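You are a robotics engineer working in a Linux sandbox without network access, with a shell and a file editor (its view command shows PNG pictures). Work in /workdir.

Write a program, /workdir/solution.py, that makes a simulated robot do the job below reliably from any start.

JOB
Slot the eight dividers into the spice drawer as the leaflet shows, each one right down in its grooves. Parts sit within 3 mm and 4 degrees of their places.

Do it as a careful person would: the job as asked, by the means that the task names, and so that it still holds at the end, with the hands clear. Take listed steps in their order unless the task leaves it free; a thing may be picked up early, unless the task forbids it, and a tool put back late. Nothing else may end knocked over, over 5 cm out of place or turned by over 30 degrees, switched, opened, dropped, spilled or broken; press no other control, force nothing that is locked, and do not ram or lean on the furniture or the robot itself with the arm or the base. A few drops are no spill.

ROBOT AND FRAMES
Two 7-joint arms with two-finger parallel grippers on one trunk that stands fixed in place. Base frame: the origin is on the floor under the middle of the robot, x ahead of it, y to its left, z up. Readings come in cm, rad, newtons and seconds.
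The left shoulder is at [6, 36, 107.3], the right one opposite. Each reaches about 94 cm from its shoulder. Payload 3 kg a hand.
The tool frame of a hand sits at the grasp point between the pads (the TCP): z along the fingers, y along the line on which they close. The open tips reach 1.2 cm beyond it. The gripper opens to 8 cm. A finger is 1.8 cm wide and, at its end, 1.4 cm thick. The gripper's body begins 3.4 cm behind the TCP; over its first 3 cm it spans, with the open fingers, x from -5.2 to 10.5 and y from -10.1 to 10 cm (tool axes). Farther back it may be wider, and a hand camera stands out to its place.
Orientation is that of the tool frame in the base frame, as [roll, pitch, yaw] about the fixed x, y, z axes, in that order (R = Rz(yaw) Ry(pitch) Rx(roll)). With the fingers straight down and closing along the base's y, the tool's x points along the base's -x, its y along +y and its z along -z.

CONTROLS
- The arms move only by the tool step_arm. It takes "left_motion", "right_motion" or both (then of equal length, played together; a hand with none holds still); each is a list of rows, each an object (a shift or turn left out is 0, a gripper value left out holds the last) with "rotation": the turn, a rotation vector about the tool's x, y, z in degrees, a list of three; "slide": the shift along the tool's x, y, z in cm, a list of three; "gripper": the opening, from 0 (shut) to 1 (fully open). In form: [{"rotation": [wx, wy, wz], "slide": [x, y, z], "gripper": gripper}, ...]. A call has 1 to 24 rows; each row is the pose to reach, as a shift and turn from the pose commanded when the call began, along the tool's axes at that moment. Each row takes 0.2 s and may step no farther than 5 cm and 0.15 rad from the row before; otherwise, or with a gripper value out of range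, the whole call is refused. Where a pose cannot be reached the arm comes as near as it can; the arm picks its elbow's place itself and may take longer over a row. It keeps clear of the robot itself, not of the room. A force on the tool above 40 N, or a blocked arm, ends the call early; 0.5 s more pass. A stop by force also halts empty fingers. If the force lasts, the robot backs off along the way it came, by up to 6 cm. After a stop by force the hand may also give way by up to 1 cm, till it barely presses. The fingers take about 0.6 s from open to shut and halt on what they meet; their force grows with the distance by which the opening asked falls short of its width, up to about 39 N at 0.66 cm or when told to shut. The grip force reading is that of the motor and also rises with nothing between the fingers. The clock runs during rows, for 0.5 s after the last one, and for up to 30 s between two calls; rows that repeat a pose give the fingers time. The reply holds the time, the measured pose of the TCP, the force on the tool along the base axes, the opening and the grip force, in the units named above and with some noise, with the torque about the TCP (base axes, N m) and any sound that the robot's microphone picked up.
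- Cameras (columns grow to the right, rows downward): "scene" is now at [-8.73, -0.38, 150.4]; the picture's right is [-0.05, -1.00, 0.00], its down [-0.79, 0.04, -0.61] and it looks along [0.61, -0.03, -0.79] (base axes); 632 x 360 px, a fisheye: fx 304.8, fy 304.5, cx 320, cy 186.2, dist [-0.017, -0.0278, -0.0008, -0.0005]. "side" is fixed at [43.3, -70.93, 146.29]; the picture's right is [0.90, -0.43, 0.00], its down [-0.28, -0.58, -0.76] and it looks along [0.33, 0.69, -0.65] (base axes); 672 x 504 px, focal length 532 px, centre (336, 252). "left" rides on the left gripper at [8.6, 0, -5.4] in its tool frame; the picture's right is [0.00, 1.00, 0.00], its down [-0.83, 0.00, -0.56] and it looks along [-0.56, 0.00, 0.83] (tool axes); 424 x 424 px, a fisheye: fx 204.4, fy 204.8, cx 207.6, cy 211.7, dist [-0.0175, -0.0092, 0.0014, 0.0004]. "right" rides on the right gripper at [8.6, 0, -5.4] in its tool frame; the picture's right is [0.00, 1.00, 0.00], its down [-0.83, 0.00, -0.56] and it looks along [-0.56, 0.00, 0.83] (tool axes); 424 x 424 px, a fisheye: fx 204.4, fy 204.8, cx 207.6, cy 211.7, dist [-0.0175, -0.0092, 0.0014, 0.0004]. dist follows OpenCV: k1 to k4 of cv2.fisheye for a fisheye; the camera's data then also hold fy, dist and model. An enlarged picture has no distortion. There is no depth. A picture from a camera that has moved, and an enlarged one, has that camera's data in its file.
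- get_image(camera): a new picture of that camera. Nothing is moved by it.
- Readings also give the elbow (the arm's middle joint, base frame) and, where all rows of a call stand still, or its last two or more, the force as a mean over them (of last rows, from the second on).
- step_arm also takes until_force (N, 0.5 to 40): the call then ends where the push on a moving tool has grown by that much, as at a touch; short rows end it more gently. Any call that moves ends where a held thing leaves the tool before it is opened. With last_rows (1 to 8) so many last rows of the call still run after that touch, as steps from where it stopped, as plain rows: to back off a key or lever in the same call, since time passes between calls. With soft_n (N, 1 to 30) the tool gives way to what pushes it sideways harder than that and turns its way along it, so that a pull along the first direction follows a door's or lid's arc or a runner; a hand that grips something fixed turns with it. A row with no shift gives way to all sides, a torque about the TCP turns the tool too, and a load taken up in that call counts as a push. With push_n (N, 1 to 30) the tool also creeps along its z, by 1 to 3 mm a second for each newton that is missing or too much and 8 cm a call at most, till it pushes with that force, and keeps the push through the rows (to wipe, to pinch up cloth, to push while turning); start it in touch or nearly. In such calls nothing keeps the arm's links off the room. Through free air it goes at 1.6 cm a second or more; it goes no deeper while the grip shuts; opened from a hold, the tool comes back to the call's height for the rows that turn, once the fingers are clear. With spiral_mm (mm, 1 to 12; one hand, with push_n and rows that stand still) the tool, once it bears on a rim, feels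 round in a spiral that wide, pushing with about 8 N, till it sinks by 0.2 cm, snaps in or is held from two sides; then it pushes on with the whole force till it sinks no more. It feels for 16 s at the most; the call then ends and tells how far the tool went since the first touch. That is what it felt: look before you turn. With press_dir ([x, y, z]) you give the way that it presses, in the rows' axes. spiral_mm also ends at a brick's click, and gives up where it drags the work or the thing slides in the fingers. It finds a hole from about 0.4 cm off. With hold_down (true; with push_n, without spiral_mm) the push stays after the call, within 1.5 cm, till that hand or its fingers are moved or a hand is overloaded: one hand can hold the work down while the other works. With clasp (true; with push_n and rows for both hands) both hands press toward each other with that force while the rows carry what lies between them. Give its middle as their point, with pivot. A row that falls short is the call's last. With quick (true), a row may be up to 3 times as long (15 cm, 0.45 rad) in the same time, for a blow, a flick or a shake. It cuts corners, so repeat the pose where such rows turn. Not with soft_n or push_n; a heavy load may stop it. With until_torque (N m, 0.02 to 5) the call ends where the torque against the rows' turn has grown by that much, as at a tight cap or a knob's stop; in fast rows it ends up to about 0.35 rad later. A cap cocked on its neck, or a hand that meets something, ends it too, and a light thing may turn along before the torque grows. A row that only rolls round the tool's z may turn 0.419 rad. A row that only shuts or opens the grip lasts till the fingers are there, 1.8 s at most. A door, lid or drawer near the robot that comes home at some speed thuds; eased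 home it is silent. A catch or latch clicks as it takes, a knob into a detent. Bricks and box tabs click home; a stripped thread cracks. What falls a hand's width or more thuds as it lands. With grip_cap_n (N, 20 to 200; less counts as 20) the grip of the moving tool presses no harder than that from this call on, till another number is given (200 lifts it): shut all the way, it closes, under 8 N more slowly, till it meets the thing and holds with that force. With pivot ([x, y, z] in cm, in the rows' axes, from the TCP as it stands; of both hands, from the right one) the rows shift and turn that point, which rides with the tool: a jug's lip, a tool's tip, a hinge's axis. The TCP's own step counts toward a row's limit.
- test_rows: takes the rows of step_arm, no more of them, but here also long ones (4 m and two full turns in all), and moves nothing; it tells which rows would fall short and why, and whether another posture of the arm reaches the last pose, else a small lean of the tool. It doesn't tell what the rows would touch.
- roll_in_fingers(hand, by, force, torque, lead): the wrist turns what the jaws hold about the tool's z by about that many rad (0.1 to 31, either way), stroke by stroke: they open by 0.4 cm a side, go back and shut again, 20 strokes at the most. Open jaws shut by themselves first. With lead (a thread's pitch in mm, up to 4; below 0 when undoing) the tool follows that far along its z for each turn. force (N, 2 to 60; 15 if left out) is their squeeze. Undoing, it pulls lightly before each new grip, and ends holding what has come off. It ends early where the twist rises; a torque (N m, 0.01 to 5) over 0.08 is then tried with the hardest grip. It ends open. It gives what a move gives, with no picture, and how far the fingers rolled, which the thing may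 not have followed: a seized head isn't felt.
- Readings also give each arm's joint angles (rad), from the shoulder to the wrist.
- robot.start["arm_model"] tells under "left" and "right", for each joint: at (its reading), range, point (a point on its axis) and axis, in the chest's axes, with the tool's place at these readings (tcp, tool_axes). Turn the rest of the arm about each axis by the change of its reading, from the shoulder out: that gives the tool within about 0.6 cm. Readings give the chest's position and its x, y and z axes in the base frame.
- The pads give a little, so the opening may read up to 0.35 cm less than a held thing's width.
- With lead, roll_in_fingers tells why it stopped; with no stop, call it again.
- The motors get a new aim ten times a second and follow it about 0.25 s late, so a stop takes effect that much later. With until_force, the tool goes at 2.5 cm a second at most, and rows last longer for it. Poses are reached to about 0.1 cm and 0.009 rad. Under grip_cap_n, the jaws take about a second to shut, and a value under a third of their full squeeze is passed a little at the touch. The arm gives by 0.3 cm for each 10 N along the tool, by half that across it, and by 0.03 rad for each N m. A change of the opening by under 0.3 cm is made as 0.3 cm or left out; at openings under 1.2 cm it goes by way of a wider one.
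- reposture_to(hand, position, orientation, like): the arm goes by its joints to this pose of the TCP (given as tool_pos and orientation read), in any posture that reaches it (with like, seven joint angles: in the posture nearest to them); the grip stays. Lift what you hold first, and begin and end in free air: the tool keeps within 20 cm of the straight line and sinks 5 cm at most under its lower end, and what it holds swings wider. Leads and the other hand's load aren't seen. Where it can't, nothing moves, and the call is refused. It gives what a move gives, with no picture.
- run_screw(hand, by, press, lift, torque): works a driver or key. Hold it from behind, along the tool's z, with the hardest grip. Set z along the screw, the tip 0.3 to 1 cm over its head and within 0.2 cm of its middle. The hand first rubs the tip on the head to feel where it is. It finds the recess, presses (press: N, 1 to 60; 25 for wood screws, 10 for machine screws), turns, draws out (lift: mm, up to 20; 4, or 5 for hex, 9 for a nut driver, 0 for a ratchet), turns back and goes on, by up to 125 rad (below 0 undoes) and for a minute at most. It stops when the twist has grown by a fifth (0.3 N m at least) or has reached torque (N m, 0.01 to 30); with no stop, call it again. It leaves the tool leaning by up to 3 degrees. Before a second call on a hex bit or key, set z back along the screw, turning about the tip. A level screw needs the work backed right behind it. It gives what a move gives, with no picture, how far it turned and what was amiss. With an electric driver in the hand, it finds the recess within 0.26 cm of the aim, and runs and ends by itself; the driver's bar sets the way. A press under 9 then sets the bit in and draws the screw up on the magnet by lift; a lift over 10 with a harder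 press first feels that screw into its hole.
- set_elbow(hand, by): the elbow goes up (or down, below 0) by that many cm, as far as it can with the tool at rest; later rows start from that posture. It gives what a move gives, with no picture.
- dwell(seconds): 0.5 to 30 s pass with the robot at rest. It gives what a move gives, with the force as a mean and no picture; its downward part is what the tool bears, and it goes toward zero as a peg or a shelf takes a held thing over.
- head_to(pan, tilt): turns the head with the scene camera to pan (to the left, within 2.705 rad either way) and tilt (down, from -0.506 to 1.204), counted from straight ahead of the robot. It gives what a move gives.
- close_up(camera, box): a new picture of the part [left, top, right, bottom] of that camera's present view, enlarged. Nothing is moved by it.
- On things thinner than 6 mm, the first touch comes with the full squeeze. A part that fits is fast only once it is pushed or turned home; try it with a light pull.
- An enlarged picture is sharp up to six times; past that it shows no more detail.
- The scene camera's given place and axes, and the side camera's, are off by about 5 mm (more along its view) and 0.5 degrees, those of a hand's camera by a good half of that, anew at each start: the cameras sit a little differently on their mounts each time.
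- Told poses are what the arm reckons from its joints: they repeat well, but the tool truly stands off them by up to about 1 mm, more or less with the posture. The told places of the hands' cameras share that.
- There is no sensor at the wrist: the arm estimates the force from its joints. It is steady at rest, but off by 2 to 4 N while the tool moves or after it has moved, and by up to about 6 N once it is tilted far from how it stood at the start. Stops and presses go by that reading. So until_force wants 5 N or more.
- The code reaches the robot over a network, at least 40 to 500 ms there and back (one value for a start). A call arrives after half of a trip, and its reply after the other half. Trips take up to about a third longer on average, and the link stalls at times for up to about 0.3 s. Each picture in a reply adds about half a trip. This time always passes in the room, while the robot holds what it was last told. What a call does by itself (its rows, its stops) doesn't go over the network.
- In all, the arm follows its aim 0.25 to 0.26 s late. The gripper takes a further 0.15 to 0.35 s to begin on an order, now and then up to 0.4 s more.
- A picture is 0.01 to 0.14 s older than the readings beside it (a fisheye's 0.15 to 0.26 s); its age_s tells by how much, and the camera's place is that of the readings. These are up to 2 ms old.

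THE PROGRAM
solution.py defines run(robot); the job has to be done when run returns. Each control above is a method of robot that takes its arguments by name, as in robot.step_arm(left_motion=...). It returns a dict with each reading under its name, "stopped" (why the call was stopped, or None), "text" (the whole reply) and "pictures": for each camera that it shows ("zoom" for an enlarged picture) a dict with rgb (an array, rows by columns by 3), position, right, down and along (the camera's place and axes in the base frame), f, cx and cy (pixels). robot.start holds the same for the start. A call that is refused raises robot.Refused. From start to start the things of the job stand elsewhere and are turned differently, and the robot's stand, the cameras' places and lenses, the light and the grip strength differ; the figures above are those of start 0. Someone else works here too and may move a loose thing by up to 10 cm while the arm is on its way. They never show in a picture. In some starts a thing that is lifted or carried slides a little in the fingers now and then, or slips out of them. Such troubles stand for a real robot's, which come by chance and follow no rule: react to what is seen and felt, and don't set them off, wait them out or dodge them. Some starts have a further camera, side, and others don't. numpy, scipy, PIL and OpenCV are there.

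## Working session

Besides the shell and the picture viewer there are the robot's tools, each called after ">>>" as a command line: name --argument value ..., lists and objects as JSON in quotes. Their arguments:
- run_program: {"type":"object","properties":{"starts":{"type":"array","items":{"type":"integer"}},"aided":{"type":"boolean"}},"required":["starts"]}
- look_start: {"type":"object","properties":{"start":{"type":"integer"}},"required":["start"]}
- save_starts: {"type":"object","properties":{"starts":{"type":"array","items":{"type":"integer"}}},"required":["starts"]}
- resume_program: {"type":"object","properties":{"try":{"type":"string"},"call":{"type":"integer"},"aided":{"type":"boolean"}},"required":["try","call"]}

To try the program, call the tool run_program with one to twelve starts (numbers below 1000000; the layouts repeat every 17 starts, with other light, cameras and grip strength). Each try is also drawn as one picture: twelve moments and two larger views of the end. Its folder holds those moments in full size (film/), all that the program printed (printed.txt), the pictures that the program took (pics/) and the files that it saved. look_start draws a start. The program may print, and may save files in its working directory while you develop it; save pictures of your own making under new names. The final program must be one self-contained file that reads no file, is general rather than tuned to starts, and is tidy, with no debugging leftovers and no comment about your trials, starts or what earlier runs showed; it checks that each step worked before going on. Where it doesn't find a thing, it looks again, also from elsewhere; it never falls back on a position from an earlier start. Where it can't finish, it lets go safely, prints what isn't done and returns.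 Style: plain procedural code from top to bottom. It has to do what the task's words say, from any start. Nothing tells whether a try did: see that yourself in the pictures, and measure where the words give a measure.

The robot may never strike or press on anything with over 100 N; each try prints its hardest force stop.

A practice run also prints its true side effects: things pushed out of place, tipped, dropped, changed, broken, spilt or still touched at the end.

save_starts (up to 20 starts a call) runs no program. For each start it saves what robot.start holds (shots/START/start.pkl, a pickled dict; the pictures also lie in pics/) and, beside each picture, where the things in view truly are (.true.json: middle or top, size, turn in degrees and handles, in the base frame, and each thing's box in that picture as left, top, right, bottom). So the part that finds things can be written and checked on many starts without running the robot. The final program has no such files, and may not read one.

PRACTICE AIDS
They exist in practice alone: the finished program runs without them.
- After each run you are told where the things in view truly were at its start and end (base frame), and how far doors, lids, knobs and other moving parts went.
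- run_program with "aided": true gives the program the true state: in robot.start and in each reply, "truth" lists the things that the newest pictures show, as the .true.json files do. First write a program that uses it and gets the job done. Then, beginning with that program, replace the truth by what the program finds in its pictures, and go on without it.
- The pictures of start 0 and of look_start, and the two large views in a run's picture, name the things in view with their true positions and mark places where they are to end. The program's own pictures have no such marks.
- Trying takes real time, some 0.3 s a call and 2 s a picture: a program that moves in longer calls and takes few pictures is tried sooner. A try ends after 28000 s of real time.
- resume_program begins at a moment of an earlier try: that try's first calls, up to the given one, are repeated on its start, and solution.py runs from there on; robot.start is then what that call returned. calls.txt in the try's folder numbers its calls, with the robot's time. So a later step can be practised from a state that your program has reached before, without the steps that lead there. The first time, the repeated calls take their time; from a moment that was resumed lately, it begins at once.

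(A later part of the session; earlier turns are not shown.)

```bash
cd /workdir && cat src/30_see.py
```

```text
# ---------------------------------------------------------------- seeing

def project(pic, points):
    """Columns and rows at which these points show in a picture."""
    x, y, z = np.moveaxis((points - pic["eye"][:3, 3]) @ pic["eye"][:3, :3], -1, 0)
    scale = 1 / np.maximum(z, 1e-3)
    if pic.get("model") == "fisheye":
        off = np.hypot(x, y) + 1e-9
        angle = np.arctan2(off, z)
        scale = angle * np.polyval([*pic["dist"][::-1], 1], angle ** 2) / off
    return np.stack([pic["f"] * x * scale + pic["cx"], pic.get("fy", pic["f"]) * y * scale + pic["cy"]], -1)


def in_view(pic, points):
    pixels = project(pic, points)
    ahead = unit(points - pic["eye"][:3, 3]) @ pic["eye"][:3, 2] > (0.56 if pic.get("model") == "fisheye" else 0.3)
    return ahead & (pixels > 3).all(-1) & (pixels < np.array(pic["rgb"].shape[1::-1]) - 4).all(-1)


def colours(pic, pixels):
    pixels = pixels.astype(np.float32)
    return cv2.remap(pic["rgb"], pixels[..., 0], pixels[..., 1], cv2.INTER_LINEAR, borderMode=cv2.BORDER_REPLICATE)


def cast(things, eye, rays):
    """Distance, stuff and normal of what each ray from the eye meets first, the table top included."""
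    stuff, normal = np.full(len(rays), DESK), np.tile([0.0, 0.0, 1.0], (len(rays), 1))
    with np.errstate(divide="ignore", invalid="ignore"):
        depth = np.where(rays[:, 2] < -1e-3, (TABLE - eye[2]) / rays[:, 2], 1e4)
        for item in things:
            origin = place(inv(item["pose"]), eye).astype(np.float32)
            local = (rays @ item["pose"][:3, :3]).astype(np.float32)
            low, high = (item["low"] - origin) / local, (item["high"] - origin) / local
            near = np.flatnonzero(np.minimum(low, high).max(1) < np.minimum(np.maximum(low, high).min(1), depth))
            normals = item["planes"][..., :3].transpose(1, 0, 2)
            facing = normals @ local[near].T
            reach = (item["planes"][..., 3].T - normals @ origin)[..., None] / facing
            entries = np.where(facing < 0, reach, -np.inf)
            entry = entries.max(0)
            entry[(entry < 0) | (entry >= np.where(facing >= 0, reach, np.inf).min(0))] = np.inf
            ray = np.flatnonzero(entry.min(0) < depth[near])
            first = entry[:, ray].argmin(0)
            face = entries[:, first, ray].argmax(0)
            depth[near[ray]], stuff[near[ray]] = entry[first, ray], item["faces"][first, face]
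            normal[near[ray]] = normals[face, first] @ item["pose"][:3, :3].T
    return depth, stuff, normal


def tone_of(stuff, normal):
    level = np.where(stuff == BAMBOO, normal[:, 2].clip(0), normal[:, 2] > 0.85)[:, None]
    return (TONE[stuff, 0] * (1 - level) + TONE[stuff, 1] * level) / TONE_SPREAD


def outline(pic, group, scene):
    """Points on those edges of the group that the picture should show, with the change of tone across each."""
    eye = pic["eye"][:3, 3]
    edges = np.concatenate([place(item["pose"], item["edges"]) for item in group])
    run, sight = edges[:, 1] - edges[:, 0], edges.mean(1) - eye
    span = norm(np.cross(run, sight), axis=1) / (sight ** 2).sum(1) * pic["f"]
    count = np.where(span > 2.5, np.minimum(np.ceil(span / 6), 5 * norm(run, axis=1) + 3), 0).astype(int)
    edge = np.repeat(np.arange(len(edges)), count)
    share = (np.concatenate([np.arange(n) for n in count]) + 0.5) / count[edge]
    points = edges[edge, 0] + share[:, None] * run[edge]
    keep = np.intersect1d(np.flatnonzero(in_view(pic, points)), np.unique(points.round(2), True, axis=0)[1])
    points, along, length = points[keep], unit(run[edge[keep]]), norm(run[edge[keep]], axis=1)
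    across, distance = unit(np.cross(along, points - eye)), norm(points - eye, axis=1)
    pixel = project(pic, points)
    lengthwise = unit(project(pic, points + 0.01 * along) - pixel)
    crosswise = (project(pic, points + 0.01 * across) - pixel) / 0.01
    crosswise -= lengthwise * (crosswise * lengthwise).sum(1, keepdims=True)
    size = 1 / np.maximum(norm(crosswise, axis=1), 1e-3)
    hits = [cast(scene + pic["hands"], eye, unit(points + by * size[:, None] * across - eye))
            for by in (-0.02, 0.02, -1.5, 1.5)]
    keep = abs(np.minimum(hits[0][0], hits[1][0]) - distance) < 0.05
    for depth, stuff, _ in hits[2:]:
        keep &= (stuff != HAND) | (depth > distance)
    for (depth, stuff, normal), (other_depth, other_stuff, other_normal) in (hits[:2], hits[2:]):
        keep &= (stuff != other_stuff) | ((normal * other_normal).sum(1) < 0.9) | (abs(depth - other_depth) > 1)
    marks = {"point": points, "across": across, "size": size, "pixel": pixel, "lengthwise": lengthwise,
             "crosswise": unit(crosswise), "change": tone_of(*hits[3][1:]) - tone_of(*hits[2][1:]),
             "worth": np.where(length < 0.7, 3, 1), "either": (hits[2][1] == BAMBOO) & (hits[3][1] == BAMBOO)}
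    return {name: values[keep] for name, values in marks.items()}


def scan(pic, marks, reach):
    """Across each edge point, every half pixel: the slope of the colour, and its part that is as expected."""
    steps = np.arange(-2 * reach, 2 * reach + 1) / 2
    line = marks["pixel"][:, None] + steps[:, None] * marks["crosswise"][:, None]
    strip = np.mean([colours(pic, line + by * marks["lengthwise"][:, None]) for by in range(-2, 3)], axis=0)
    slope = 2 * gaussian_filter1d(strip, 1.6, axis=1, order=1, mode="nearest")
    tones = slope / (gaussian_filter1d(strip, 2, axis=1, mode="nearest") + 8) @ TO_TONE / TONE_SPREAD
    expected = (tones * unit(marks["change"])[:, None]).sum(2)
    return steps, norm(slope, axis=2), np.where(marks["either"][:, None], abs(tones[..., 0]), expected)


def find_edges(pic, marks, reach):
    """Adds to the marks how far off (cm) the nearest fitting edge in the picture lies, and how much it counts."""
    steps, slope, expected = scan(pic, marks, reach + 2)
    clear = norm(marks["change"], axis=1)
    peak = (slope >= np.roll(slope, 1, 1)) & (slope > np.roll(slope, -1, 1)) & (abs(steps) <= reach) & (slope > 2.5)
    peak &= (expected > 0.04) | (clear[:, None] < 1.2)
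    merit = peak * np.minimum(slope, 25) * np.exp(-1.5 * (steps / reach) ** 2)
    best = merit.argmax(1).clip(1, len(steps) - 2)
    before, at, after = (slope[np.arange(len(best)), best + by] for by in (-1, 0, 1))
    marks["off"] = (steps[best] + 0.25 * (before - after) / np.minimum(before - 2 * at + after, -1e-6)) * marks["size"]
    marks["weight"] = peak.any(1) * np.minimum(at / 12, 1) * np.clip(clear, 0.5, 1)
    return marks


def leverage(marks, pose):
    """How far each edge point moves across its edge for a shift along, or a turn about, the axes of a pose."""
    turning = np.cross(marks["point"] - pose[:3, 3], marks["across"])
    return np.hstack([marks["across"] @ pose[:3, :3], turning @ pose[:3, :3]])


def outlines(pics, group, scene):
    pairs = [(pic, outline(pic, group, scene)) for pic in pics]
    return [(pic, marks) for pic, marks in pairs if len(marks["size"])]


def sweep(pics, group, scene, ranges, slack=0.0):
    """Moves the group, within these ranges along and about its axes, to where most of its edges are met."""
    free = np.flatnonzero(ranges)
    ticks = np.array(list(itertools.product(np.linspace(-1, 1, 17), repeat=len(free))), np.float32)
    grid, votes = ticks * np.asarray(ranges, np.float32)[free], np.zeros(len(ticks))
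    for pic, marks in outlines(pics, group, scene):
        lever = (leverage(marks, group[0]["pose"])[:, free] / marks["size"][:, None]).astype(np.float32)
        farthest = abs(lever) @ grid[-1]
        reach = int(min(farthest.max(), 160)) + 6
        steps, _, expected = scan(pic, marks, reach)
        weights = norm(marks["change"], axis=1).clip(0, 2) * marks["worth"]
        for row, arm, blur, weight in zip(expected, lever, farthest / 16 + slack / marks["size"], weights):
            row = gaussian_filter1d(maximum_filter1d(np.tanh(row / 0.3).clip(-0.2, 1), 1 + 2 * int(blur)), 1 + blur)
            votes += weight * np.interp(grid @ arm, steps, row - row.mean(), 0, 0)
    step = np.zeros(6)
    step[free] = grid[np.argmax(votes - 0.01 * np.ptp(votes) * (ticks ** 2).sum(1))]
    move_together(group, group[0]["pose"] @ nudge(step))


def solve(lever, off, spread, weight, strayed, play):
    """The step that best removes the offsets, heeding no outliers, for a thing that has strayed from its anchor."""
    lever, off, step = lever / spread[:, None], off / spread, np.zeros(len(play))
    for width in (6, 3, 2, 1.5, 1.5):
        trust = weight / (1 + ((off - lever @ step) / width) ** 2) / 6
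        step = np.linalg.solve(lever.T * trust @ lever + np.diag(play ** -2.0),
                               lever.T * trust @ off - strayed / play ** 2)
    return step


def joined(all_marks):
    """Offsets, their spreads and their weights, of several pictures in one row."""
    off, size, weight = (np.concatenate([m[name] for m in all_marks]) for name in ("off", "size", "weight"))
    return off, np.hypot(0.5 * size, 0.008), weight


def support(pics, group, scene):
    """The share of the group's clear edges that the pictures show just where they are expected."""
    met = clear = 0
    for pic, marks in outlines(pics, group, scene):
        marks = find_edges(pic, marks, 2)
        counts = norm(marks["change"], axis=1) > 1.5
        met += (counts & (marks["weight"] > 0) & (abs(marks["off"]) < np.hypot(marks["size"], 0.02))).sum()
        clear += counts.sum()
    return met / (clear + 5)


def fit(pics, group, scene, play, anchor=None, reaches=(5, 3, 2, 2)):
    """Moves the group onto the edges in the pictures, staying near the anchor pose; returns its support."""
    anchor = group[0]["pose"] if anchor is None else anchor
    for reach in reaches:
        found = [find_edges(pic, marks, reach) for pic, marks in outlines(pics, group, scene)]
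        if not found:
            return 0.0
        pose = group[0]["pose"]
        lever = np.vstack([leverage(marks, pose) for marks in found])
        move_together(group, pose @ nudge(solve(lever, *joined(found), step_between(anchor, pose), play)))
    return support(pics, group, scene)


def agreement(pics, group, scene):
    """How closely the pictures show the edges of the group, from 0 to 1, with the short ones counting more."""
    found = [find_edges(pic, marks, 4) for pic, marks in outlines(pics, group, scene)]
    if not found:
        return 0.0
    off, spread, weight = joined(found)
    worth = np.concatenate([marks["worth"] for marks in found])
    return (worth * weight * np.exp(-0.5 * (off / spread) ** 2 / worth)).sum() / worth.sum()


def best_fit(pics, group, scene, play, guesses):
    """Fits the group from each guess: a pose, the sweeps from there and a handicap. It is left at the best."""
    tried = []
    for pose, sweeps, handicap in guesses:
        move_together(group, pose)
        for ranges in sweeps:
            sweep(pics, group, scene, ranges)
        fit(pics, group, scene, play)
        tried.append((agreement(pics, group, scene) - handicap, group[0]["pose"]))
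    move_together(group, max(tried, key=lambda trial: trial[0])[1])
    log('   tried', np.round([t[0] for t in tried], 2))  # DBG
    return support(pics, group, scene)


def fit_held(pics, part, scene):
    """Moves a divider onto its edges in the pictures of the hand that holds it; returns its support."""
    group = [handle(pics[0]["tool"]), part]
    sweep(pics, group, scene, (0, 0.35, 0, 0, 0, 0.012))
    pose, near, far = group[0]["pose"], (0.4, 0, 0.2, 0, 0.03, 0), (1.4, 0, 0.8, 0, 0.14, 0)
    return best_fit(pics, group, scene, IN_FINGERS, [(pose, [], 0), (pose, [near], 0.03), (pose, [far, near], 0.06)])


def turn_right_way(pics, part, flips, handicap=0.0):
    """Turns a divider's pose by that one of the flips after which the pictures show its slots best."""
    depth = -HEIGHT / 2 + (0.5 if part["kind"] == "long" else -0.5)
    spots = np.array([[[x + aside, 0, depth] for aside in (-0.9, 0, 0.9)] for x in SLOTS[part["kind"]]])
    poses, contrasts = [part["pose"] @ flip for flip in flips], []
    for pose in poses:
        contrast = 0.0
        for pic in pics:
            points = place(pose, spots + [0, THICK / 2 * np.sign(place(inv(pose), pic["eye"][:3, 3])[1]), 0])
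            tones = plan_tones(pic, points)
            contrast += (norm(tones[:, ::2] - tones[:, 1:2], axis=2).min(1) * in_view(pic, points).all(1)).mean()
        contrasts.append(contrast - handicap * bool(contrasts))
    log('   flips', np.round(contrasts, 1))  # DBG
    part["pose"] = poses[np.argmax(contrasts)]


def plan_grid(x_range, y_range, z, cell):
    x, y = np.meshgrid(np.arange(*x_range, cell), np.arange(*y_range, cell), indexing="ij")
    return np.dstack([x, y, np.full(x.shape, z)])


def plan_tones(pic, grid):
    """The tones that the picture shows at the points of a grid."""
    return np.log(colours(pic, project(pic, grid)) + 8) @ TO_TONE / TONE_SPREAD


def candidates(pic, group, middle, within, yaws):
    """The likeliest poses of a group near a spot on the table, by matching how it would look from above."""
    cell, half, z, eye = 0.5, norm(group[0]["high"][:2]) + 2, TABLE + TOP, pic["eye"][:3, 3]
    centre = middle - (middle - eye[:2]) * TOP / 2 / (eye[2] - TABLE)
    grid, window = (plan_grid(*(centre + np.array([[-size], [size]])).T, z, cell) for size in (half + within, half))
    seen = cv2.GaussianBlur(plan_tones(pic, grid).astype(np.float32), (0, 0), 1.0)
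    rays, found = unit(window.reshape(-1, 3) - eye), []
    for yaw in yaws:
        move_together(group, frame(*middle, TABLE, yaw))
        _, stuff, normal = cast(group, eye, rays)
        model = cv2.GaussianBlur(tone_of(stuff, normal).reshape(window.shape).astype(np.float32), (0, 0), 1.0)
        mask = cv2.dilate((stuff != DESK).reshape(window.shape[:2]).astype(np.float32), np.ones((7, 7)))
        likeness = np.nan_to_num(cv2.matchTemplate(seen, model, cv2.TM_CCOEFF_NORMED, mask=mask), posinf=0)
        _, score, _, (col, row) = cv2.minMaxLoc(likeness)
        found.append((score, frame(*(middle + grid[row, col, :2] - window[0, 0, :2]), TABLE, yaw)))
    return sorted(found, key=lambda pair: -pair[0])


def search(pic, group, others, spots, within):
    """Looks for a group round these spots, apart from the others, and leaves it at the best pose; returns its support."""
    tried = []
    for spot in spots:
        _, rough = candidates(pic, group, np.array(spot), within, range(0, 360, 10))[0]
        taken = any(norm((rough - other["pose"])[:2, 3]) < 8 for other in others)
        for score, pose in candidates(pic, group, rough[:2, 3], 4, range(0, 360, 6))[:4]:
            move_together(group, pose)
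            sweep([pic], group, group + others, (2, 2, 0, 0, 0, 0.08))
            share = fit([pic], group, group + others, ROUGHLY_ON_TABLE) - taken
            tried.append((share + score, share, group[0]["pose"]))
    _, share, pose = max(tried, key=lambda trial: trial[0])
    move_together(group, pose)
    return share


def table_edge(pic, before):
    """Where along x the table's front edge runs: the strongest step from the floor's tone to a warmer one."""
    x, y = pic["eye"][:2, 3]
    grid = plan_grid((x - 16, before), (y - 15, y + 15), TABLE, 0.25)
    tones = np.where(in_view(pic, grid)[..., None], plan_tones(pic, grid), np.nan)
    slope = gaussian_filter1d(tones, 2, axis=0, order=1, mode="nearest")
    step = np.median(np.nan_to_num(slope[..., 1]), axis=1)
    return grid[step.argmax(), 0, 0], step.max()


def heights(scene, edge, grid):
    """How high the known things, on a table with this front edge, stand at the points of a grid."""
    eye = grid.mean((0, 1)) + [0, 0, 2000]
    rays = unit(grid.reshape(-1, 3) - eye)
    chart = (eye[2] + cast(scene, eye, rays)[0] * rays[:, 2]).reshape(grid.shape[:2]).astype(np.float32)
    chart[(grid[..., 0] < edge - 1.5) & (chart < TABLE + 0.1)] = 0
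    return chart


def read_off(chart, grid, points):
    """The values that a chart over a grid has under these points."""
    index = np.rint((points[..., :2] - grid[0, 0, :2]) / (grid[1, 0, 0] - grid[0, 0, 0])).astype(int)
    return chart[index[..., 0].clip(0, len(grid) - 1), index[..., 1].clip(0, grid.shape[1] - 1)]


def stray_bamboo(pic, scene, grid):
    """Along the rays through a grid: how much the picture speaks for a further divider, and from what height on."""
    eye = pic["eye"][:3, 3]
    rays = unit(grid.reshape(-1, 3) - eye)
    depth, stuff, normal = cast(scene + pic["hands"], eye, rays)
    stuff, level = stuff.reshape(grid.shape[:2]), normal[:, 2].reshape(grid.shape[:2]) > 0.85
    light, warm, green = cv2.GaussianBlur(plan_tones(pic, grid) * TONE_SPREAD, (0, 0), 1).transpose(2, 0, 1)
    seen = in_view(pic, grid) & (stuff != HAND)
    desk = seen & (stuff == DESK) & (warm > np.percentile(warm[seen], 40))
    light, green = light - np.median(light[desk]), green - np.median(green[desk])
    bamboo = np.clip((green + 0.03 * light.clip(0, 0.5) - 0.028) / 0.015, -1, 1)
    known = cv2.dilate(np.isin(stuff, (BAMBOO, SLOT, GREEN)).astype(np.uint8), np.ones((3, 3))) > 0
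    worth = np.where(known, 0.1 + 0.5 * (light > 0.2) * ~level, 1)
    gain = seen * np.where(bamboo > 0, bamboo * worth, bamboo)
    return gain.astype(np.float32), (eye[2] + depth * rays[:, 2]).reshape(stuff.shape)


def stray_score(views, grid, ground, part, centres, turns):
    """How much stray bamboo a divider covers in all views at each of these places, low down and clear of the ground."""
    half = LENGTH[part["kind"]] / 2 - 0.3
    face = np.array([[x, 0, z] for x in np.linspace(-half, half, 12) for z in (-2.2, 0, 2.2)])
    points = centres[:, None] + face @ turns.transpose(0, 2, 1)
    score = -2.0 * (points[..., 2] < read_off(ground, grid, points)).mean(1)
    score -= np.interp(centres[:, 2] - TABLE, (-5, 0, 8.5, 20), (2, 0, 0.2, 6))
    for eye, gain, behind in views:
        through = eye + (points - eye) * (grid[0, 0, 2] - eye[2]) / (points[..., 2:] - eye[2])
        area = abs(np.cross(through[:, -3] - through[:, 0], through[:, 2] - through[:, 0])[:, 2])
        shown = points[..., 2] > read_off(behind, grid, through) - 0.3
        score += (read_off(gain, grid, through) * shown).mean(1) * (area / 2 / half + THICK) / HEIGHT / len(views)
    return score


def stray_pose(views, grid, ground, part, roll, spot, chance):
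    """A pose near a spot at which a divider explains the stray bamboo, by a random search that narrows down."""
    half = LENGTH[part["kind"]] / 2
    centres = chance.normal(spot, [1 + half / 4, 1 + half / 4, 2], (4000, 3))
    turns = Rotation.from_euler("xyz", chance.normal([roll, 0, 0], [15, 200 / half, 999], (4000, 3)), degrees=True)
    for spread in np.geomspace(2, 0.1, 14):
        blurred = [(eye, cv2.GaussianBlur(gain, (0, 0), 1.5 * spread), behind) for eye, gain, behind in views]
        best = np.repeat(np.argsort(-stray_score(blurred, grid, ground, part, centres, turns.as_matrix()))[:40], 20)
        steps = chance.normal(0, spread / 2, (len(best), 6)) * [1, 1, 1, 1 / 3, 1 / half, 1 / half]
        centres, turns = centres[best] + steps[:, :3], turns[best] * Rotation.from_rotvec(steps[:, 3:])
    return nudge(np.append(centres[0], turns[0].as_rotvec())) @ frame(z=HEIGHT / 2)


def fit_loose(pics, part, scene, edge, chance):
    """Finds how a divider lies that has fallen near its last pose; returns how well edges and colours bear it out."""
    last, tried = part["pose"][:2, 3], []
    grid = plan_grid(*(last + np.array([[-36], [36]])).T, TABLE + 3, 0.25)
    views = [(pic["eye"][:3, 3], *stray_bamboo(pic, scene, grid)) for pic in pics]
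    ground = cv2.erode(heights(scene, edge, grid), np.ones((3, 3)))
    likely = cv2.GaussianBlur(np.mean([gain.clip(0.1) - 0.099 for _, gain, _ in views], axis=0), (0, 0), 8)
    likely = (likely * np.exp(-(norm(grid[..., :2] - last, axis=2) / 16) ** 2)).ravel() ** 2
    spots = chance.choice(grid.reshape(-1, 3), 16, p=likely / likely.sum())
    poses = [stray_pose(views, grid, ground, part, roll, spot, chance) for roll, spot in zip((0, 45, 90, 135) * 4, spots)]
    for _ in range(2):
        for part["pose"] in poses:
            fit(pics, [part], scene + [part], LOOSE, reaches=(6, 4, 3, 2))
            turn_right_way(pics, part, FLIPS)
            fit(pics, [part], scene + [part], LOOSE, reaches=(4, 3, 2, 2))
            score = stray_score(views, grid, ground, part, centre_of(part)[None], part["pose"][None, :3, :3])[0]
            score -= any(norm(centre_of(part) - centre_of(item)) < 1 for item in scene if item["kind"] == part["kind"])
            tried.append((agreement(pics, [part], scene + [part]) + score, part["pose"]))
        tried.sort(key=lambda trial: -trial[0])
        poses = [pose @ frame(x=by * LENGTH[part["kind"]] / 6) for _, pose in tried[:3] for by in (-1, 0, 1)]
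    part["pose"] = tried[0][1]
    return tried[0][0]
```

```bash
cd /workdir && cat src/40_robot.py src/50_plan.py
```

```text
# ---------------------------------------------------------------- the robot

class Trouble(Exception):
    """A step did not go as planned."""


def pose_in(reading, hand):
    roll, pitch, yaw = np.degrees(reading[hand + "_orientation"])
    return frame(*reading[hand + "_tool_pos"], yaw, pitch, roll)


def tool(job, hand):
    return pose_in(job["now"], hand)


def opening(job, hand):
    return job["now"][hand + "_gripper_width"]


def twist(job, hand, poses):
    """The tool's heading in degrees, and how far that lies from the middle of the range of the last joint."""
    out = poses[..., :2, 3] - job["shoulder"][hand][:2]
    middle = np.degrees(np.arctan2(out[..., 1], out[..., 0])) - 45 * SIDE[hand]
    off = wrapped(np.degrees(np.arctan2(-poses[..., 0, 1], poses[..., 1, 1])) - middle)
    return middle + off, off


def margin(job, hand, poses):
    """How much nearer than its utmost reach the arm has these tool poses, in cm."""
    back = poses[..., :3, 3] - 20.7 * poses[..., :3, 2] - job["shoulder"][hand]
    along = (back * poses[..., :3, 2]).sum(-1)
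    spare = 71.9 - np.hypot(along, np.sqrt((back ** 2).sum(-1) - along ** 2) - 8.8)
    return np.minimum(spare, (156 - abs(twist(job, hand, poses)[1])) / 3)


def rows_to(job, hand, goal, pace):
    """Rows along the straight way to a pose, eased at both ends and turning the way that the wrist allows."""
    start = tool(job, hand)
    turn = twist(job, hand, goal)[0] - twist(job, hand, start)[0]
    rest = step_between(np.eye(4), goal @ frame(yaw=turn) @ inv(start))[3:]
    shift = goal[:3, 3] - start[:3, 3]
    count = int(np.ceil(1.5 * max(norm(shift) / pace, (abs(np.radians(turn)) + norm(rest)) / 0.14, 0.1)))
    rows = []
    for t in np.arange(1, min(count, 22) + 1) / count:
        t = t * t * (3 - 2 * t)
        pose = nudge(np.append([0, 0, 0], t * rest)) @ start @ frame(yaw=-t * turn)
        pose[:3, 3] = start[:3, 3] + t * shift
        step = step_between(start, pose)
        rows.append({"slide": step[:3].tolist(), "rotation": np.degrees(step[3:]).tolist()})
    return rows, count <= 22


def move(job, hand, goal, pace=4.8, grip=None, rest=0, **limits):
    """Takes the tool to a pose, at most so many cm a row; tells whether it went all the way without a stop."""
    for _ in range(5):
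        rows, last = rows_to(job, hand, goal, pace)
        rows += rows[-1:] * (rest * last)
        if grip is not None:
            rows[0] = dict(rows[0], gripper=grip)
        job["now"] = job["robot"].step_arm(**{hand + "_motion": rows}, **limits)
        log('  move', hand, say(goal @ DOWN), 'err', np.round(step_between(goal, tool(job, hand)) * [1, 1, 1, 100, 100, 100], 2), job['now'][hand + '_force'], job['now'][hand + '_moment'], opening(job, hand), job['now'][hand + '_finger_force'], 'J', np.round(job['now'][hand + '_joint angles'][:3], 1), 'T', job['now']['time'], job['now']['stopped'], job['now']['text'][-200:] if 'thud' in job['now']['text'] or 'sound' in job['now']['text'] else '')  # DBG
        if job["now"]["stopped"] or last:
            break
    return not job["now"]["stopped"]


def go(job, hand, goal, **how):
    """A move through free air, which must arrive."""
    free = move(job, hand, goal, **how)
    off = step_between(goal, tool(job, hand))
    if not free or norm(off[:3]) > 1 or norm(off[3:]) > 0.05:
        raise Trouble(f"the {hand} hand did not get where it was sent")


def settle(job, hand, goal):
    """Corrects the tool's pose until its readings agree closely with the goal."""
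    for _ in range(3):
        off = step_between(goal, tool(job, hand))
        if norm(off[:2]) < 0.05 and abs(off[2]) < 0.12 and abs(off[3:]).max() < 0.0045:
            break
        go(job, hand, goal)


def press_down(job, hand, goal, force):
    """Lowers the tool toward a pose until it meets this force; past a mere brush it goes on in a short, slow step."""
    free = job["now"][hand + "_force"][2]
    for _ in range(4):
        if move(job, hand, goal, pace=0.5, until_force=force, rest=2):
            break
        above = tool(job, hand)[2, 3] - goal[2, 3]
        go(job, hand, raised(tool(job, hand), -np.clip(above, 0, 0.3)), pace=0.1, rest=2)
        if above < 0.5 or job["now"][hand + "_force"][2] - free > force - 1:
            break


def set_grip(job, hand, width):
    job["now"] = job["robot"].step_arm(**{hand + "_motion": [{"gripper": width / 8}]})
    log('  grip', hand, opening(job, hand), job['now'][hand + '_finger_force'], job['now'][hand + '_force'], job['now']['stopped'])  # DBG


def free_hands(job):
    return [hand for hand in SIDE if not job["held"] or job["held"]["hand"] != hand]


def other(hand):
    return "left" if hand == "right" else "right"


def lift_clear(job, hand):
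    """Takes a hand straight up until it, and a divider in it, pass over everything."""
    lowest = tool(job, hand)[2, 3] - 4.1
    if hand not in free_hands(job):
        lowest = min(lowest, corners_of(job["held"]["part"], tool(job, hand) @ inv(job["held"]["grip"]))[:, 2].min())
    if lowest < TABLE + 9:
        move(job, hand, raised(tool(job, hand), TABLE + 9.8 - lowest), pace=2.5)


def let_go(job, hand):
    """Opens the fingers a little and draws them straight back."""
    set_grip(job, hand, min(opening(job, hand) + 1.2, 8))
    move(job, hand, tool(job, hand) @ frame(z=-5), pace=2.5)


def park(job, hand):
    """Takes a hand up and aside, out of the head's sight line and of the other arm's way."""
    aside = frame(52, 46 * SIDE[hand], 108) @ DOWN
    if norm(tool(job, hand)[:3, 3] - aside[:3, 3]) > 2:
        lift_clear(job, hand)
        move(job, hand, aside)


def use(job, hand):
    """Clears the other arm out of this one's way, and unwinds this one if its shoulder has swung round."""
    park(job, other(hand))
    joints = hand + "_joint angles"
    if hand in free_hands(job) and max(abs(job["now"][joints][i]) for i in (0, 2)) > 1.5:
        park(job, hand)
        log('unwind', hand, job['now'][joints])  # DBG
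        job["now"] = job["robot"].reposture_to(hand=hand, position=job["now"][hand + "_tool_pos"],
                                               orientation=job["now"][hand + "_orientation"],
                                               like=job["robot"].start[joints])


def picture(job, camera, within=None, points=None):
    """A new picture: the camera's whole view, or the part of an earlier one round these points, enlarged."""
    if within is None:
        reply = job["robot"].get_image(camera=camera)
        pic = dict(reply["pictures"][camera])
        pic['truth'] = reply.get('truth')  # DBG
    else:
        pixels, size = project(within, points), np.array(within["rgb"].shape[1::-1])
        half = np.clip(np.ptp(pixels, axis=0) / 2, size[0] / 12, size / 2)
        middle = np.clip((pixels.min(0) + pixels.max(0)) / 2, half, size - half)
        box = np.append(middle - half, middle + half).astype(int).tolist()
        pic = dict(job["robot"].close_up(camera=camera, box=box)["pictures"]["zoom"])
    pic["rgb"], pic["eye"] = np.asarray(pic["rgb"], np.float32), np.eye(4)
    pic["eye"][:3] = np.column_stack([pic[name] for name in ("right", "down", "along", "position")])
    pic["hands"] = [make_hand(tool(job, hand), opening(job, hand)) for hand in SIDE]
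    if camera in SIDE:
        pic["tool"] = tool(job, camera)
        pic["eye"] = pic["tool"] @ job["mount"][camera] @ inv(pic["tool"]) @ pic["eye"]
    keep(pic)  # DBG
    return pic


# ---------------------------------------------------------------- planning

def seat(drawer_pose, slot):
    """The pose of the divider that stands right down in this place of the leaflet."""
    _, x, y, heading = slot
    return drawer_pose @ frame(x, y, TOP, heading)


def seats(drawer_pose, slot):
    """The ways round in which a divider fits its place."""
    return [seat(drawer_pose, slot) @ frame(yaw=turn) for turn in ((0,) if slot[0] == "short" else (0, 180))]


def grips(kind):
    """Tool poses on a divider's top edge that leave the fingers room in the drawer, and how awkward each is."""
    poses, costs = [], []
    for (back, cost), heading, lean in itertools.product(HOLDS[kind], (0, 180), (0, 7, -7, 14, -14)):
        pose = frame(yaw=heading) @ frame(-back, 0, -BITE, pitch=-lean) @ DOWN
        if min(abs(pose[0, 3] - SLOTS[kind])) > 1.5:
            poses.append(pose)
            costs.append(cost + abs(lean) / 7)
    return np.array(poses), np.array(costs)


def ease_of(job, hand, poses):
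    """How well the arm reaches these poses and the places right above them."""
    spare = np.minimum(margin(job, hand, poses), margin(job, hand, raised(poses, 10)))
    return np.where(spare < 0.7, spare - 100, np.minimum(spare, 2.5) * 2 + np.minimum(spare, 5) / 2)


def best_ways(job, part, slot, drawer_poses):
    """For each pose of the drawer: the ease of the best way to take a divider to its place, and that way."""
    held = job["held"] if job["held"] and job["held"]["part"] is part else None
    poses, costs = (held["grip"][None], 0) if held else grips(part["kind"])
    if job["loose"] and not held:
        costs = costs + 15 * ~has_room(*ground_round(job, part, job["loose"]), part["pose"] @ poses, THICK + 1.6)
    ways, ease = [], []
    for hand in [held["hand"]] if held else SIDE:
        taking = np.inf if held else ease_of(job, hand, part["pose"] @ poses)
        for goal in seats(np.eye(4), slot):
            ease.append(np.minimum(taking, ease_of(job, hand, drawer_poses[:, None] @ (goal @ poses))) - costs)
            ways += [(hand, grip, goal) for grip in poses]
    ease = np.hstack(ease)
    return ease.max(1), [ways[i] for i in ease.argmax(1)]


def best_way(job, part, slot):
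    """With the drawer where it is: the ease, the hand, its grip and the divider's pose in the drawer."""
    [ease], [way] = best_ways(job, part, slot, job["drawer"][0]["pose"][None])
    return ease, *way


def gap(item, poses, others):
    """The least distance, seen from above, between a thing at each of these poses and the other things."""
    own = corners_of(item, np.eye(4)) @ poses[:, :2, :3].transpose(0, 2, 1) + poses[:, None, :2, 3]
    least = np.full(len(poses), np.inf)
    for obstacle in others:
        its_axes = np.broadcast_to(levelled(obstacle["pose"])[:2, :2], (len(poses), 2, 2))
        axes = np.concatenate([poses[:, :2, :2], its_axes], axis=2)
        mine, theirs = own @ axes, corners_of(obstacle)[:, :2] @ axes
        least = np.minimum(least, np.maximum(mine.min(1) - theirs.max(1), theirs.min(1) - mine.max(1)).max(1))
    return least


def standing(job):
    """All that is known to stand on the table beside the drawer."""
    return [item for group in job["stands"] for item in group]


def eases(job, slots, drawer_poses):
    """For each of these places and each pose of the drawer: how easily a divider of its kind is put in."""
    parts = [job["held"]["part"]] if job["held"] else standing(job)
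    return np.array([np.max([best_ways(job, part, slot, drawer_poses)[0] for part in parts
                             if part["kind"] == slot[0]], axis=0) for slot in slots])


def slides(job, item, others, foot, slack):
    """The poses to which a thing can be slid, clear of the others but for the slack and with its foot (half length and
    breadth) on the table, and the effort of each."""
    start = levelled(item["pose"])
    rear = max(corners_of(job["drawer"][0], job["home"])[:, 0].max(), corners_of(item, start)[:, 0].max())
    shifts = np.array(list(itertools.product(np.arange(-24, 25, 1.5), range(-12, 13, 1), range(-30, 31, 5))))
    for share in (1, 0.25, 0.5, 0.75, 1):
        poses = np.tile(start, (len(shifts), 1, 1))
        poses[:, :3, :3] = start[:3, :3] @ Rotation.from_rotvec(share * np.radians(shifts) * [0, 0, 1]).as_matrix()
        poses[:, :2, 3] += share * shifts[:, :2]
        fine = (poses[:, 0, :3] @ corners_of(item, np.eye(4)).T).max(1) + poses[:, 0, 3] < rear + 0.01
        fine &= poses[:, 0, 3] - abs(poses[:, 0, :2]) @ foot >= job["edge"]
        for obstacle in others:
            fine &= gap(item, poses, [obstacle]) > min(gap(item, start[None], [obstacle])[0], 1.2) - slack
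        fine |= ~shifts.any(1)
        shifts, poses = shifts[fine], poses[fine]
    return poses, abs(shifts) @ [0.03, 0.06, 0.06]


def drawer_slides(job):
    return slides(job, job["drawer"][0], standing(job) + job["loose"], (12, 10), 0.01)


def drawer_spot(job, slots):
    """The pose to which the drawer can be slid and at which these places are easiest to reach, and that ease."""
    poses, efforts = drawer_slides(job)
    ease = eases(job, slots, poses)
    best = np.argmax(ease.min(0) + ease.mean(0) - efforts)
    log('spot', say(poses[best]), np.round(ease[:, best], 1), len(poses), 'now', eases(job, slots, levelled(job['drawer'][0]['pose'])[None])[:, 0].round(1))  # DBG
    return poses[best], ease[:, best].min()


def wall_grip(job, goal):
    """The hand and its pose on a wall of the drawer that reach well and slide it to a pose with the least twisting."""
    across = (-14.2, -8.4, -2.8, 2.8, 8.4, 14.2)
    walls = [(x, -12.6, 0, 2.8) for x in across] + [(x, 11.8, 0, 1.2) for x in across]
    walls += [(x, y, 90, 1.2) for x in (-17.2, 17.2) for y in (-7.6, 0, 7.6)]
    ends, options = np.array([levelled(job["drawer"][0]["pose"]), goal]), []
    right, back, turning = unit(step_between(*ends)[[0, 1, 5]] * [1, 1, 13])
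    for hand, (x, y, heading, width), turn, lean in itertools.product(free_hands(job), walls, (0, 180), (0, 8, -8)):
        grip = frame(x, y, RIM - 0.1, heading + turn) @ frame(pitch=-lean) @ DOWN
        room = gap(patch(-1, 1, width / 2 + 3), ends @ grip, standing(job) + job["loose"]).min()
        if room > 0.3 and np.ptp(twist(job, hand, ends @ grip)[0]) < 120:
            twisting, leading = abs(13 * turning - x * back + (y + 2) * right), x * right + (y + 2) * back
            ease = ease_of(job, hand, ends @ grip).min() - abs(lean) / 4 - 0.5 * twisting + 0.1 * leading
            options.append((ease, hand, grip, width))
    ease, hand, grip, width = max(options, key=lambda option: option[0], default=(-100, None, None, None))
    if ease < -50:
        raise Trouble("the drawer is out of reach")
    return hand, grip, width


def hand_blocks(width):
    """The low and high corners of fingertip, finger, palm and camera, on one side of a hand that is this far open."""
    return np.array([[(-0.9, width / 2 - 0.7, -1), (0.9, width / 2 + 1.4, 1.2)],
                     [(-1.2, width / 2, -3.3), (1.2, width / 2 + 2.6, -1)],
                     [(-2.6, 0, -12), (2.6, 10.1, -3.2)], [(-6.5, 0, -12), (10.5, 2, -4.4)]])


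def lattice(blocks, pitch):
    """Points all through these blocks and through their mirror images across y."""
    ticks = [[np.linspace(a, b, 1 + int(np.ceil((b - a) / pitch))) for a, b in zip(*block)] for block in blocks]
    points = np.array([point for axes in ticks for point in itertools.product(*axes)])
    return np.vstack([points, points * [1, -1, 1]])


def clearance(blocks, poses, points):
    """How far each block of a hand, at each of these poses, is from each point."""
    local = (points - poses[:, None, :3, 3]) @ poses[:, :3, :3]
    local[..., 1] = abs(local[..., 1])
    return np.array([norm(local - local.clip(low, high), axis=2) for low, high in blocks])


def flat_grips(kind):
    """Tool poses that take a divider across its height, and how awkward each is."""
    leans = (0, 12, -12, 24, -24, 36, -36, 50, -50, 66, -66, 82, -82)
    options = list(itertools.product(FLAT_HOLDS[kind], (-1, 1), (-90, 90), (0, 180), leans, (1.2, 1.02, 0.4, -0.2)))
    poses = np.array([frame(end * x, 0, -HEIGHT / 2, roll=face) @ frame(0, 0, 0, heading, lean) @ frame(z=back) @ DOWN
                      for x, end, face, heading, lean, back in options])
    edge = lattice([[(-LENGTH[kind] / 2, 0.075, 0), (LENGTH[kind] / 2, 0.225, 0)]], 0.16)
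    distances = clearance(hand_blocks(HEIGHT), poses, edge)
    touch = (distances[0] == 0).sum(1) * 0.15 * 0.16
    costs = np.array([4 + x / 6 + abs(lean) / 12 for x, _, _, _, lean, _ in options]) - 2 * np.minimum(touch, 1.1)
    fine = (touch > 0.55) & (distances[2:].min((0, 2)) > 0.6)
    return poses[fine], costs[fine]


def width_of(grip):
    return HEIGHT if abs(grip[2, 1]) > 0.7 else THICK


def ground_round(job, part, scene, beside=0.2):
    """A grid round a divider, and how high the things of the scene stand on its points or so near beside them."""
    grid = plan_grid(*(centre_of(part)[:2] + np.array([[-36], [36]])).T, TABLE, 0.2)
    return grid, cv2.dilate(heights(scene, job["edge"], grid), np.ones((3, 3)), iterations=round(beside / 0.2))


def has_room(grid, ground, poses, width):
    """Whether the hand, this far open, comes down to each of these poses clear of the ground's heights."""
    soles, fine = hand_blocks(width), poses[:, 2, 2] < -0.64
    soles[:, 0, 2] = soles[:, 1, 2]
    for back in (0, 2, 4.5, 7):
        points = (lattice(soles, 0.6) - [0, 0, back]) @ poses[fine, :3, :3].transpose(0, 2, 1) + poses[fine, None, :3, 3]
        fine[fine] = (points[..., 2] - read_off(ground, grid, points) > -0.03).all(1)
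    return fine


def placing(job, hand, poses, slot):
    """How easily this hand gets a divider that it holds at each of these poses into its place."""
    return ease_of(job, hand, np.array(seats(job["drawer"][0]["pose"], slot))[:, None] @ poses).max(0).clip(-10)


def meeting(job, giver, grip, slot):
    """How a divider that is held across its height is best passed on over the drawer, both hands leaning toward each
    other: the ease of it, the other hand's grip and the divider's pose."""
    taker, (poses, costs), options = other(giver), grips(slot[0]), []
    room = clearance(hand_blocks(3), poses, place(grip, lattice(hand_blocks(HEIGHT), 2))).min((0, 2))
    merits = placing(job, taker, poses, slot) - costs + np.interp(room, (0, 0.6, 0.9, 4), (-200, -70, -8, -5))
    spots = np.array(list(itertools.product((12, 9, 6), (0, 15, -15, 30, -30))))
    places = np.array([frame(job["edge"] + x, 0, TABLE + 22, yaw) for x, yaw in spots])
    for then, merit in zip(poses, merits):
        up, left, turn = -unit(then[:3, 2] + grip[:3, 2]), SIDE[giver] * unit(then[:3, 2] - grip[:3, 2]), np.eye(4)
        turn[:3, :3] = np.cross(left, up), left, up
        meetings = raised(places @ turn, LENGTH[slot[0]] / 2 * abs(up[0]))
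        ease = np.minimum(ease_of(job, giver, meetings @ grip), ease_of(job, taker, meetings @ then)).clip(None, 5)
        ease += abs(spots - spots[0]) @ [-0.3, -0.1]
        options.append((merit + ease.max(), then, meetings[ease.argmax()]))
    return max(options, key=lambda option: option[0])


def pick_up_ways(job, part, slot, scene):
    """The ways to take a loose divider, best first: the hand, its grip and how far it stands askew to that grip."""
    (grid, ground), options = ground_round(job, part, but(part, scene)), []
    for (poses, costs), sink, tilt in ((grips(part["kind"]), 0, 14), (flat_grips(part["kind"]), 0.3, 8)):
        for roll in (0, -1, 1, -2, 2):
            askew = frame(z=sink * abs(roll), roll=tilt * roll)
            room = has_room(grid, ground, part["pose"] @ poses @ askew, width_of(poses[0]) + 1.6)
            for hand in SIDE:
                ease = ease_of(job, hand, part["pose"] @ poses @ askew) - costs - 2 * abs(roll)
                options += [(ease[i], hand, poses[i], askew) for i in np.flatnonzero(room & (ease > -50))]
    ways = []
    for ease, hand, grip, askew in sorted(options, key=lambda option: -option[0])[:200]:
        upright = width_of(grip) == THICK
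        ease += placing(job, hand, grip[None], slot)[0] if upright else meeting(job, hand, grip, slot)[0]
        if ease > -50:
            ways.append((ease + job["chance"].normal(0, 0.2 * job["mishaps"]), hand, grip, askew))
    ways.sort(key=lambda way: -way[0])
    log('pick_up_way', len(options), len(ways), [(round(o[0], 1), o[1], say(o[2]), say(o[3])) for o in ways[:1]])  # DBG
    return [way[1:] for way in ways]


def drag_ends(job, part, slot, scene, start):
    """Poses to which the ground under a lying divider is worth dragging, best first: a hand reaches its near end
    there and has more room round it. Away from the robot it goes only where it can be taken."""
    half, tall = LENGTH[part["kind"]] / 2, [item for item in scene if item["kind"] != "stand"]
    poses, efforts = slides(job, patch(-half, half, HEIGHT / 2, start), scene, (half / 4 + 2.5, 2.5), 0.6)
    ends = poses @ frame(x=half - 1.5)
    reach = np.max([margin(job, hand, ends @ frame(yaw=180, pitch=-12) @ DOWN) for hand in SIDE], axis=0) - 1
    fingers, palm, camera = patch(-1, 1, 5.5), patch(-2.6, 2.6, 10.3), patch(0, 10.5, 2)
    room = np.min([gap(fingers, ends, scene), gap(palm, ends, tall), gap(camera, ends, tall)], axis=0)
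    merits = np.minimum(reach, room).clip(None, 1.5) - efforts / 2
    better = np.argsort(-merits)[:(merits > merits[efforts.argmin()] + 0.5).sum()]
    for pose in poses[better[np.isin(np.arange(len(better)), np.arange(30) ** 2 * 2)]]:
        dragged = dict(part, pose=pose @ inv(start) @ part["pose"])
        if pose[0, 3] < start[0, 3] + 1 or pick_up_ways(job, dragged, slot, scene):
            yield pose


def drag_way(job, part, slot, scene):
    """How a lying divider is best dragged into the open: the hand, its opening, and its poses with the fingertips on
    the divider's face at the start and at the end. None if nothing is gained."""
    half, middle, heading = LENGTH[part["kind"]] / 2, centre_of(part), yaw_of(part["pose"])
    if abs(part["pose"][2, 1]) < 0.7 or middle[2] > TABLE + 2.2:
        return None
    start = frame(*middle[:2], TABLE, heading + 180 * (abs(heading) < 90))
    grid, ground = ground_round(job, part, scene, 0.6)
    holds = (0, 6, 90), (half / 2 - 2.3, 6, 90), (half / 2, 1.5, 0)
    for end in drag_ends(job, part, slot, scene, start):
        path = np.array([start @ nudge(share * step_between(start, end)) for share in np.linspace(0, 1, 7)])
        options = []
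        for hand, (near, width, turn), way, lean in itertools.product(SIDE, holds, (0, 180), range(-40, 41, 10)):
            presses = path @ frame(near, 0, middle[2] - TABLE + 1.5, turn + way, lean) @ DOWN
            ease = ease_of(job, hand, presses).min() - abs(lean) / 5 - near / 4 + width / 2
            if ease > -50 and np.ptp(twist(job, hand, presses)[0]) < 90:
                if has_room(grid, ground, presses, width).all():
                    options.append((ease, hand, width, presses[0], presses[-1]))
        if options:
            log('drag_way', say(start), say(end), len(options))  # DBG
            return max(options, key=lambda option: option[0])[1:]
    return None
```

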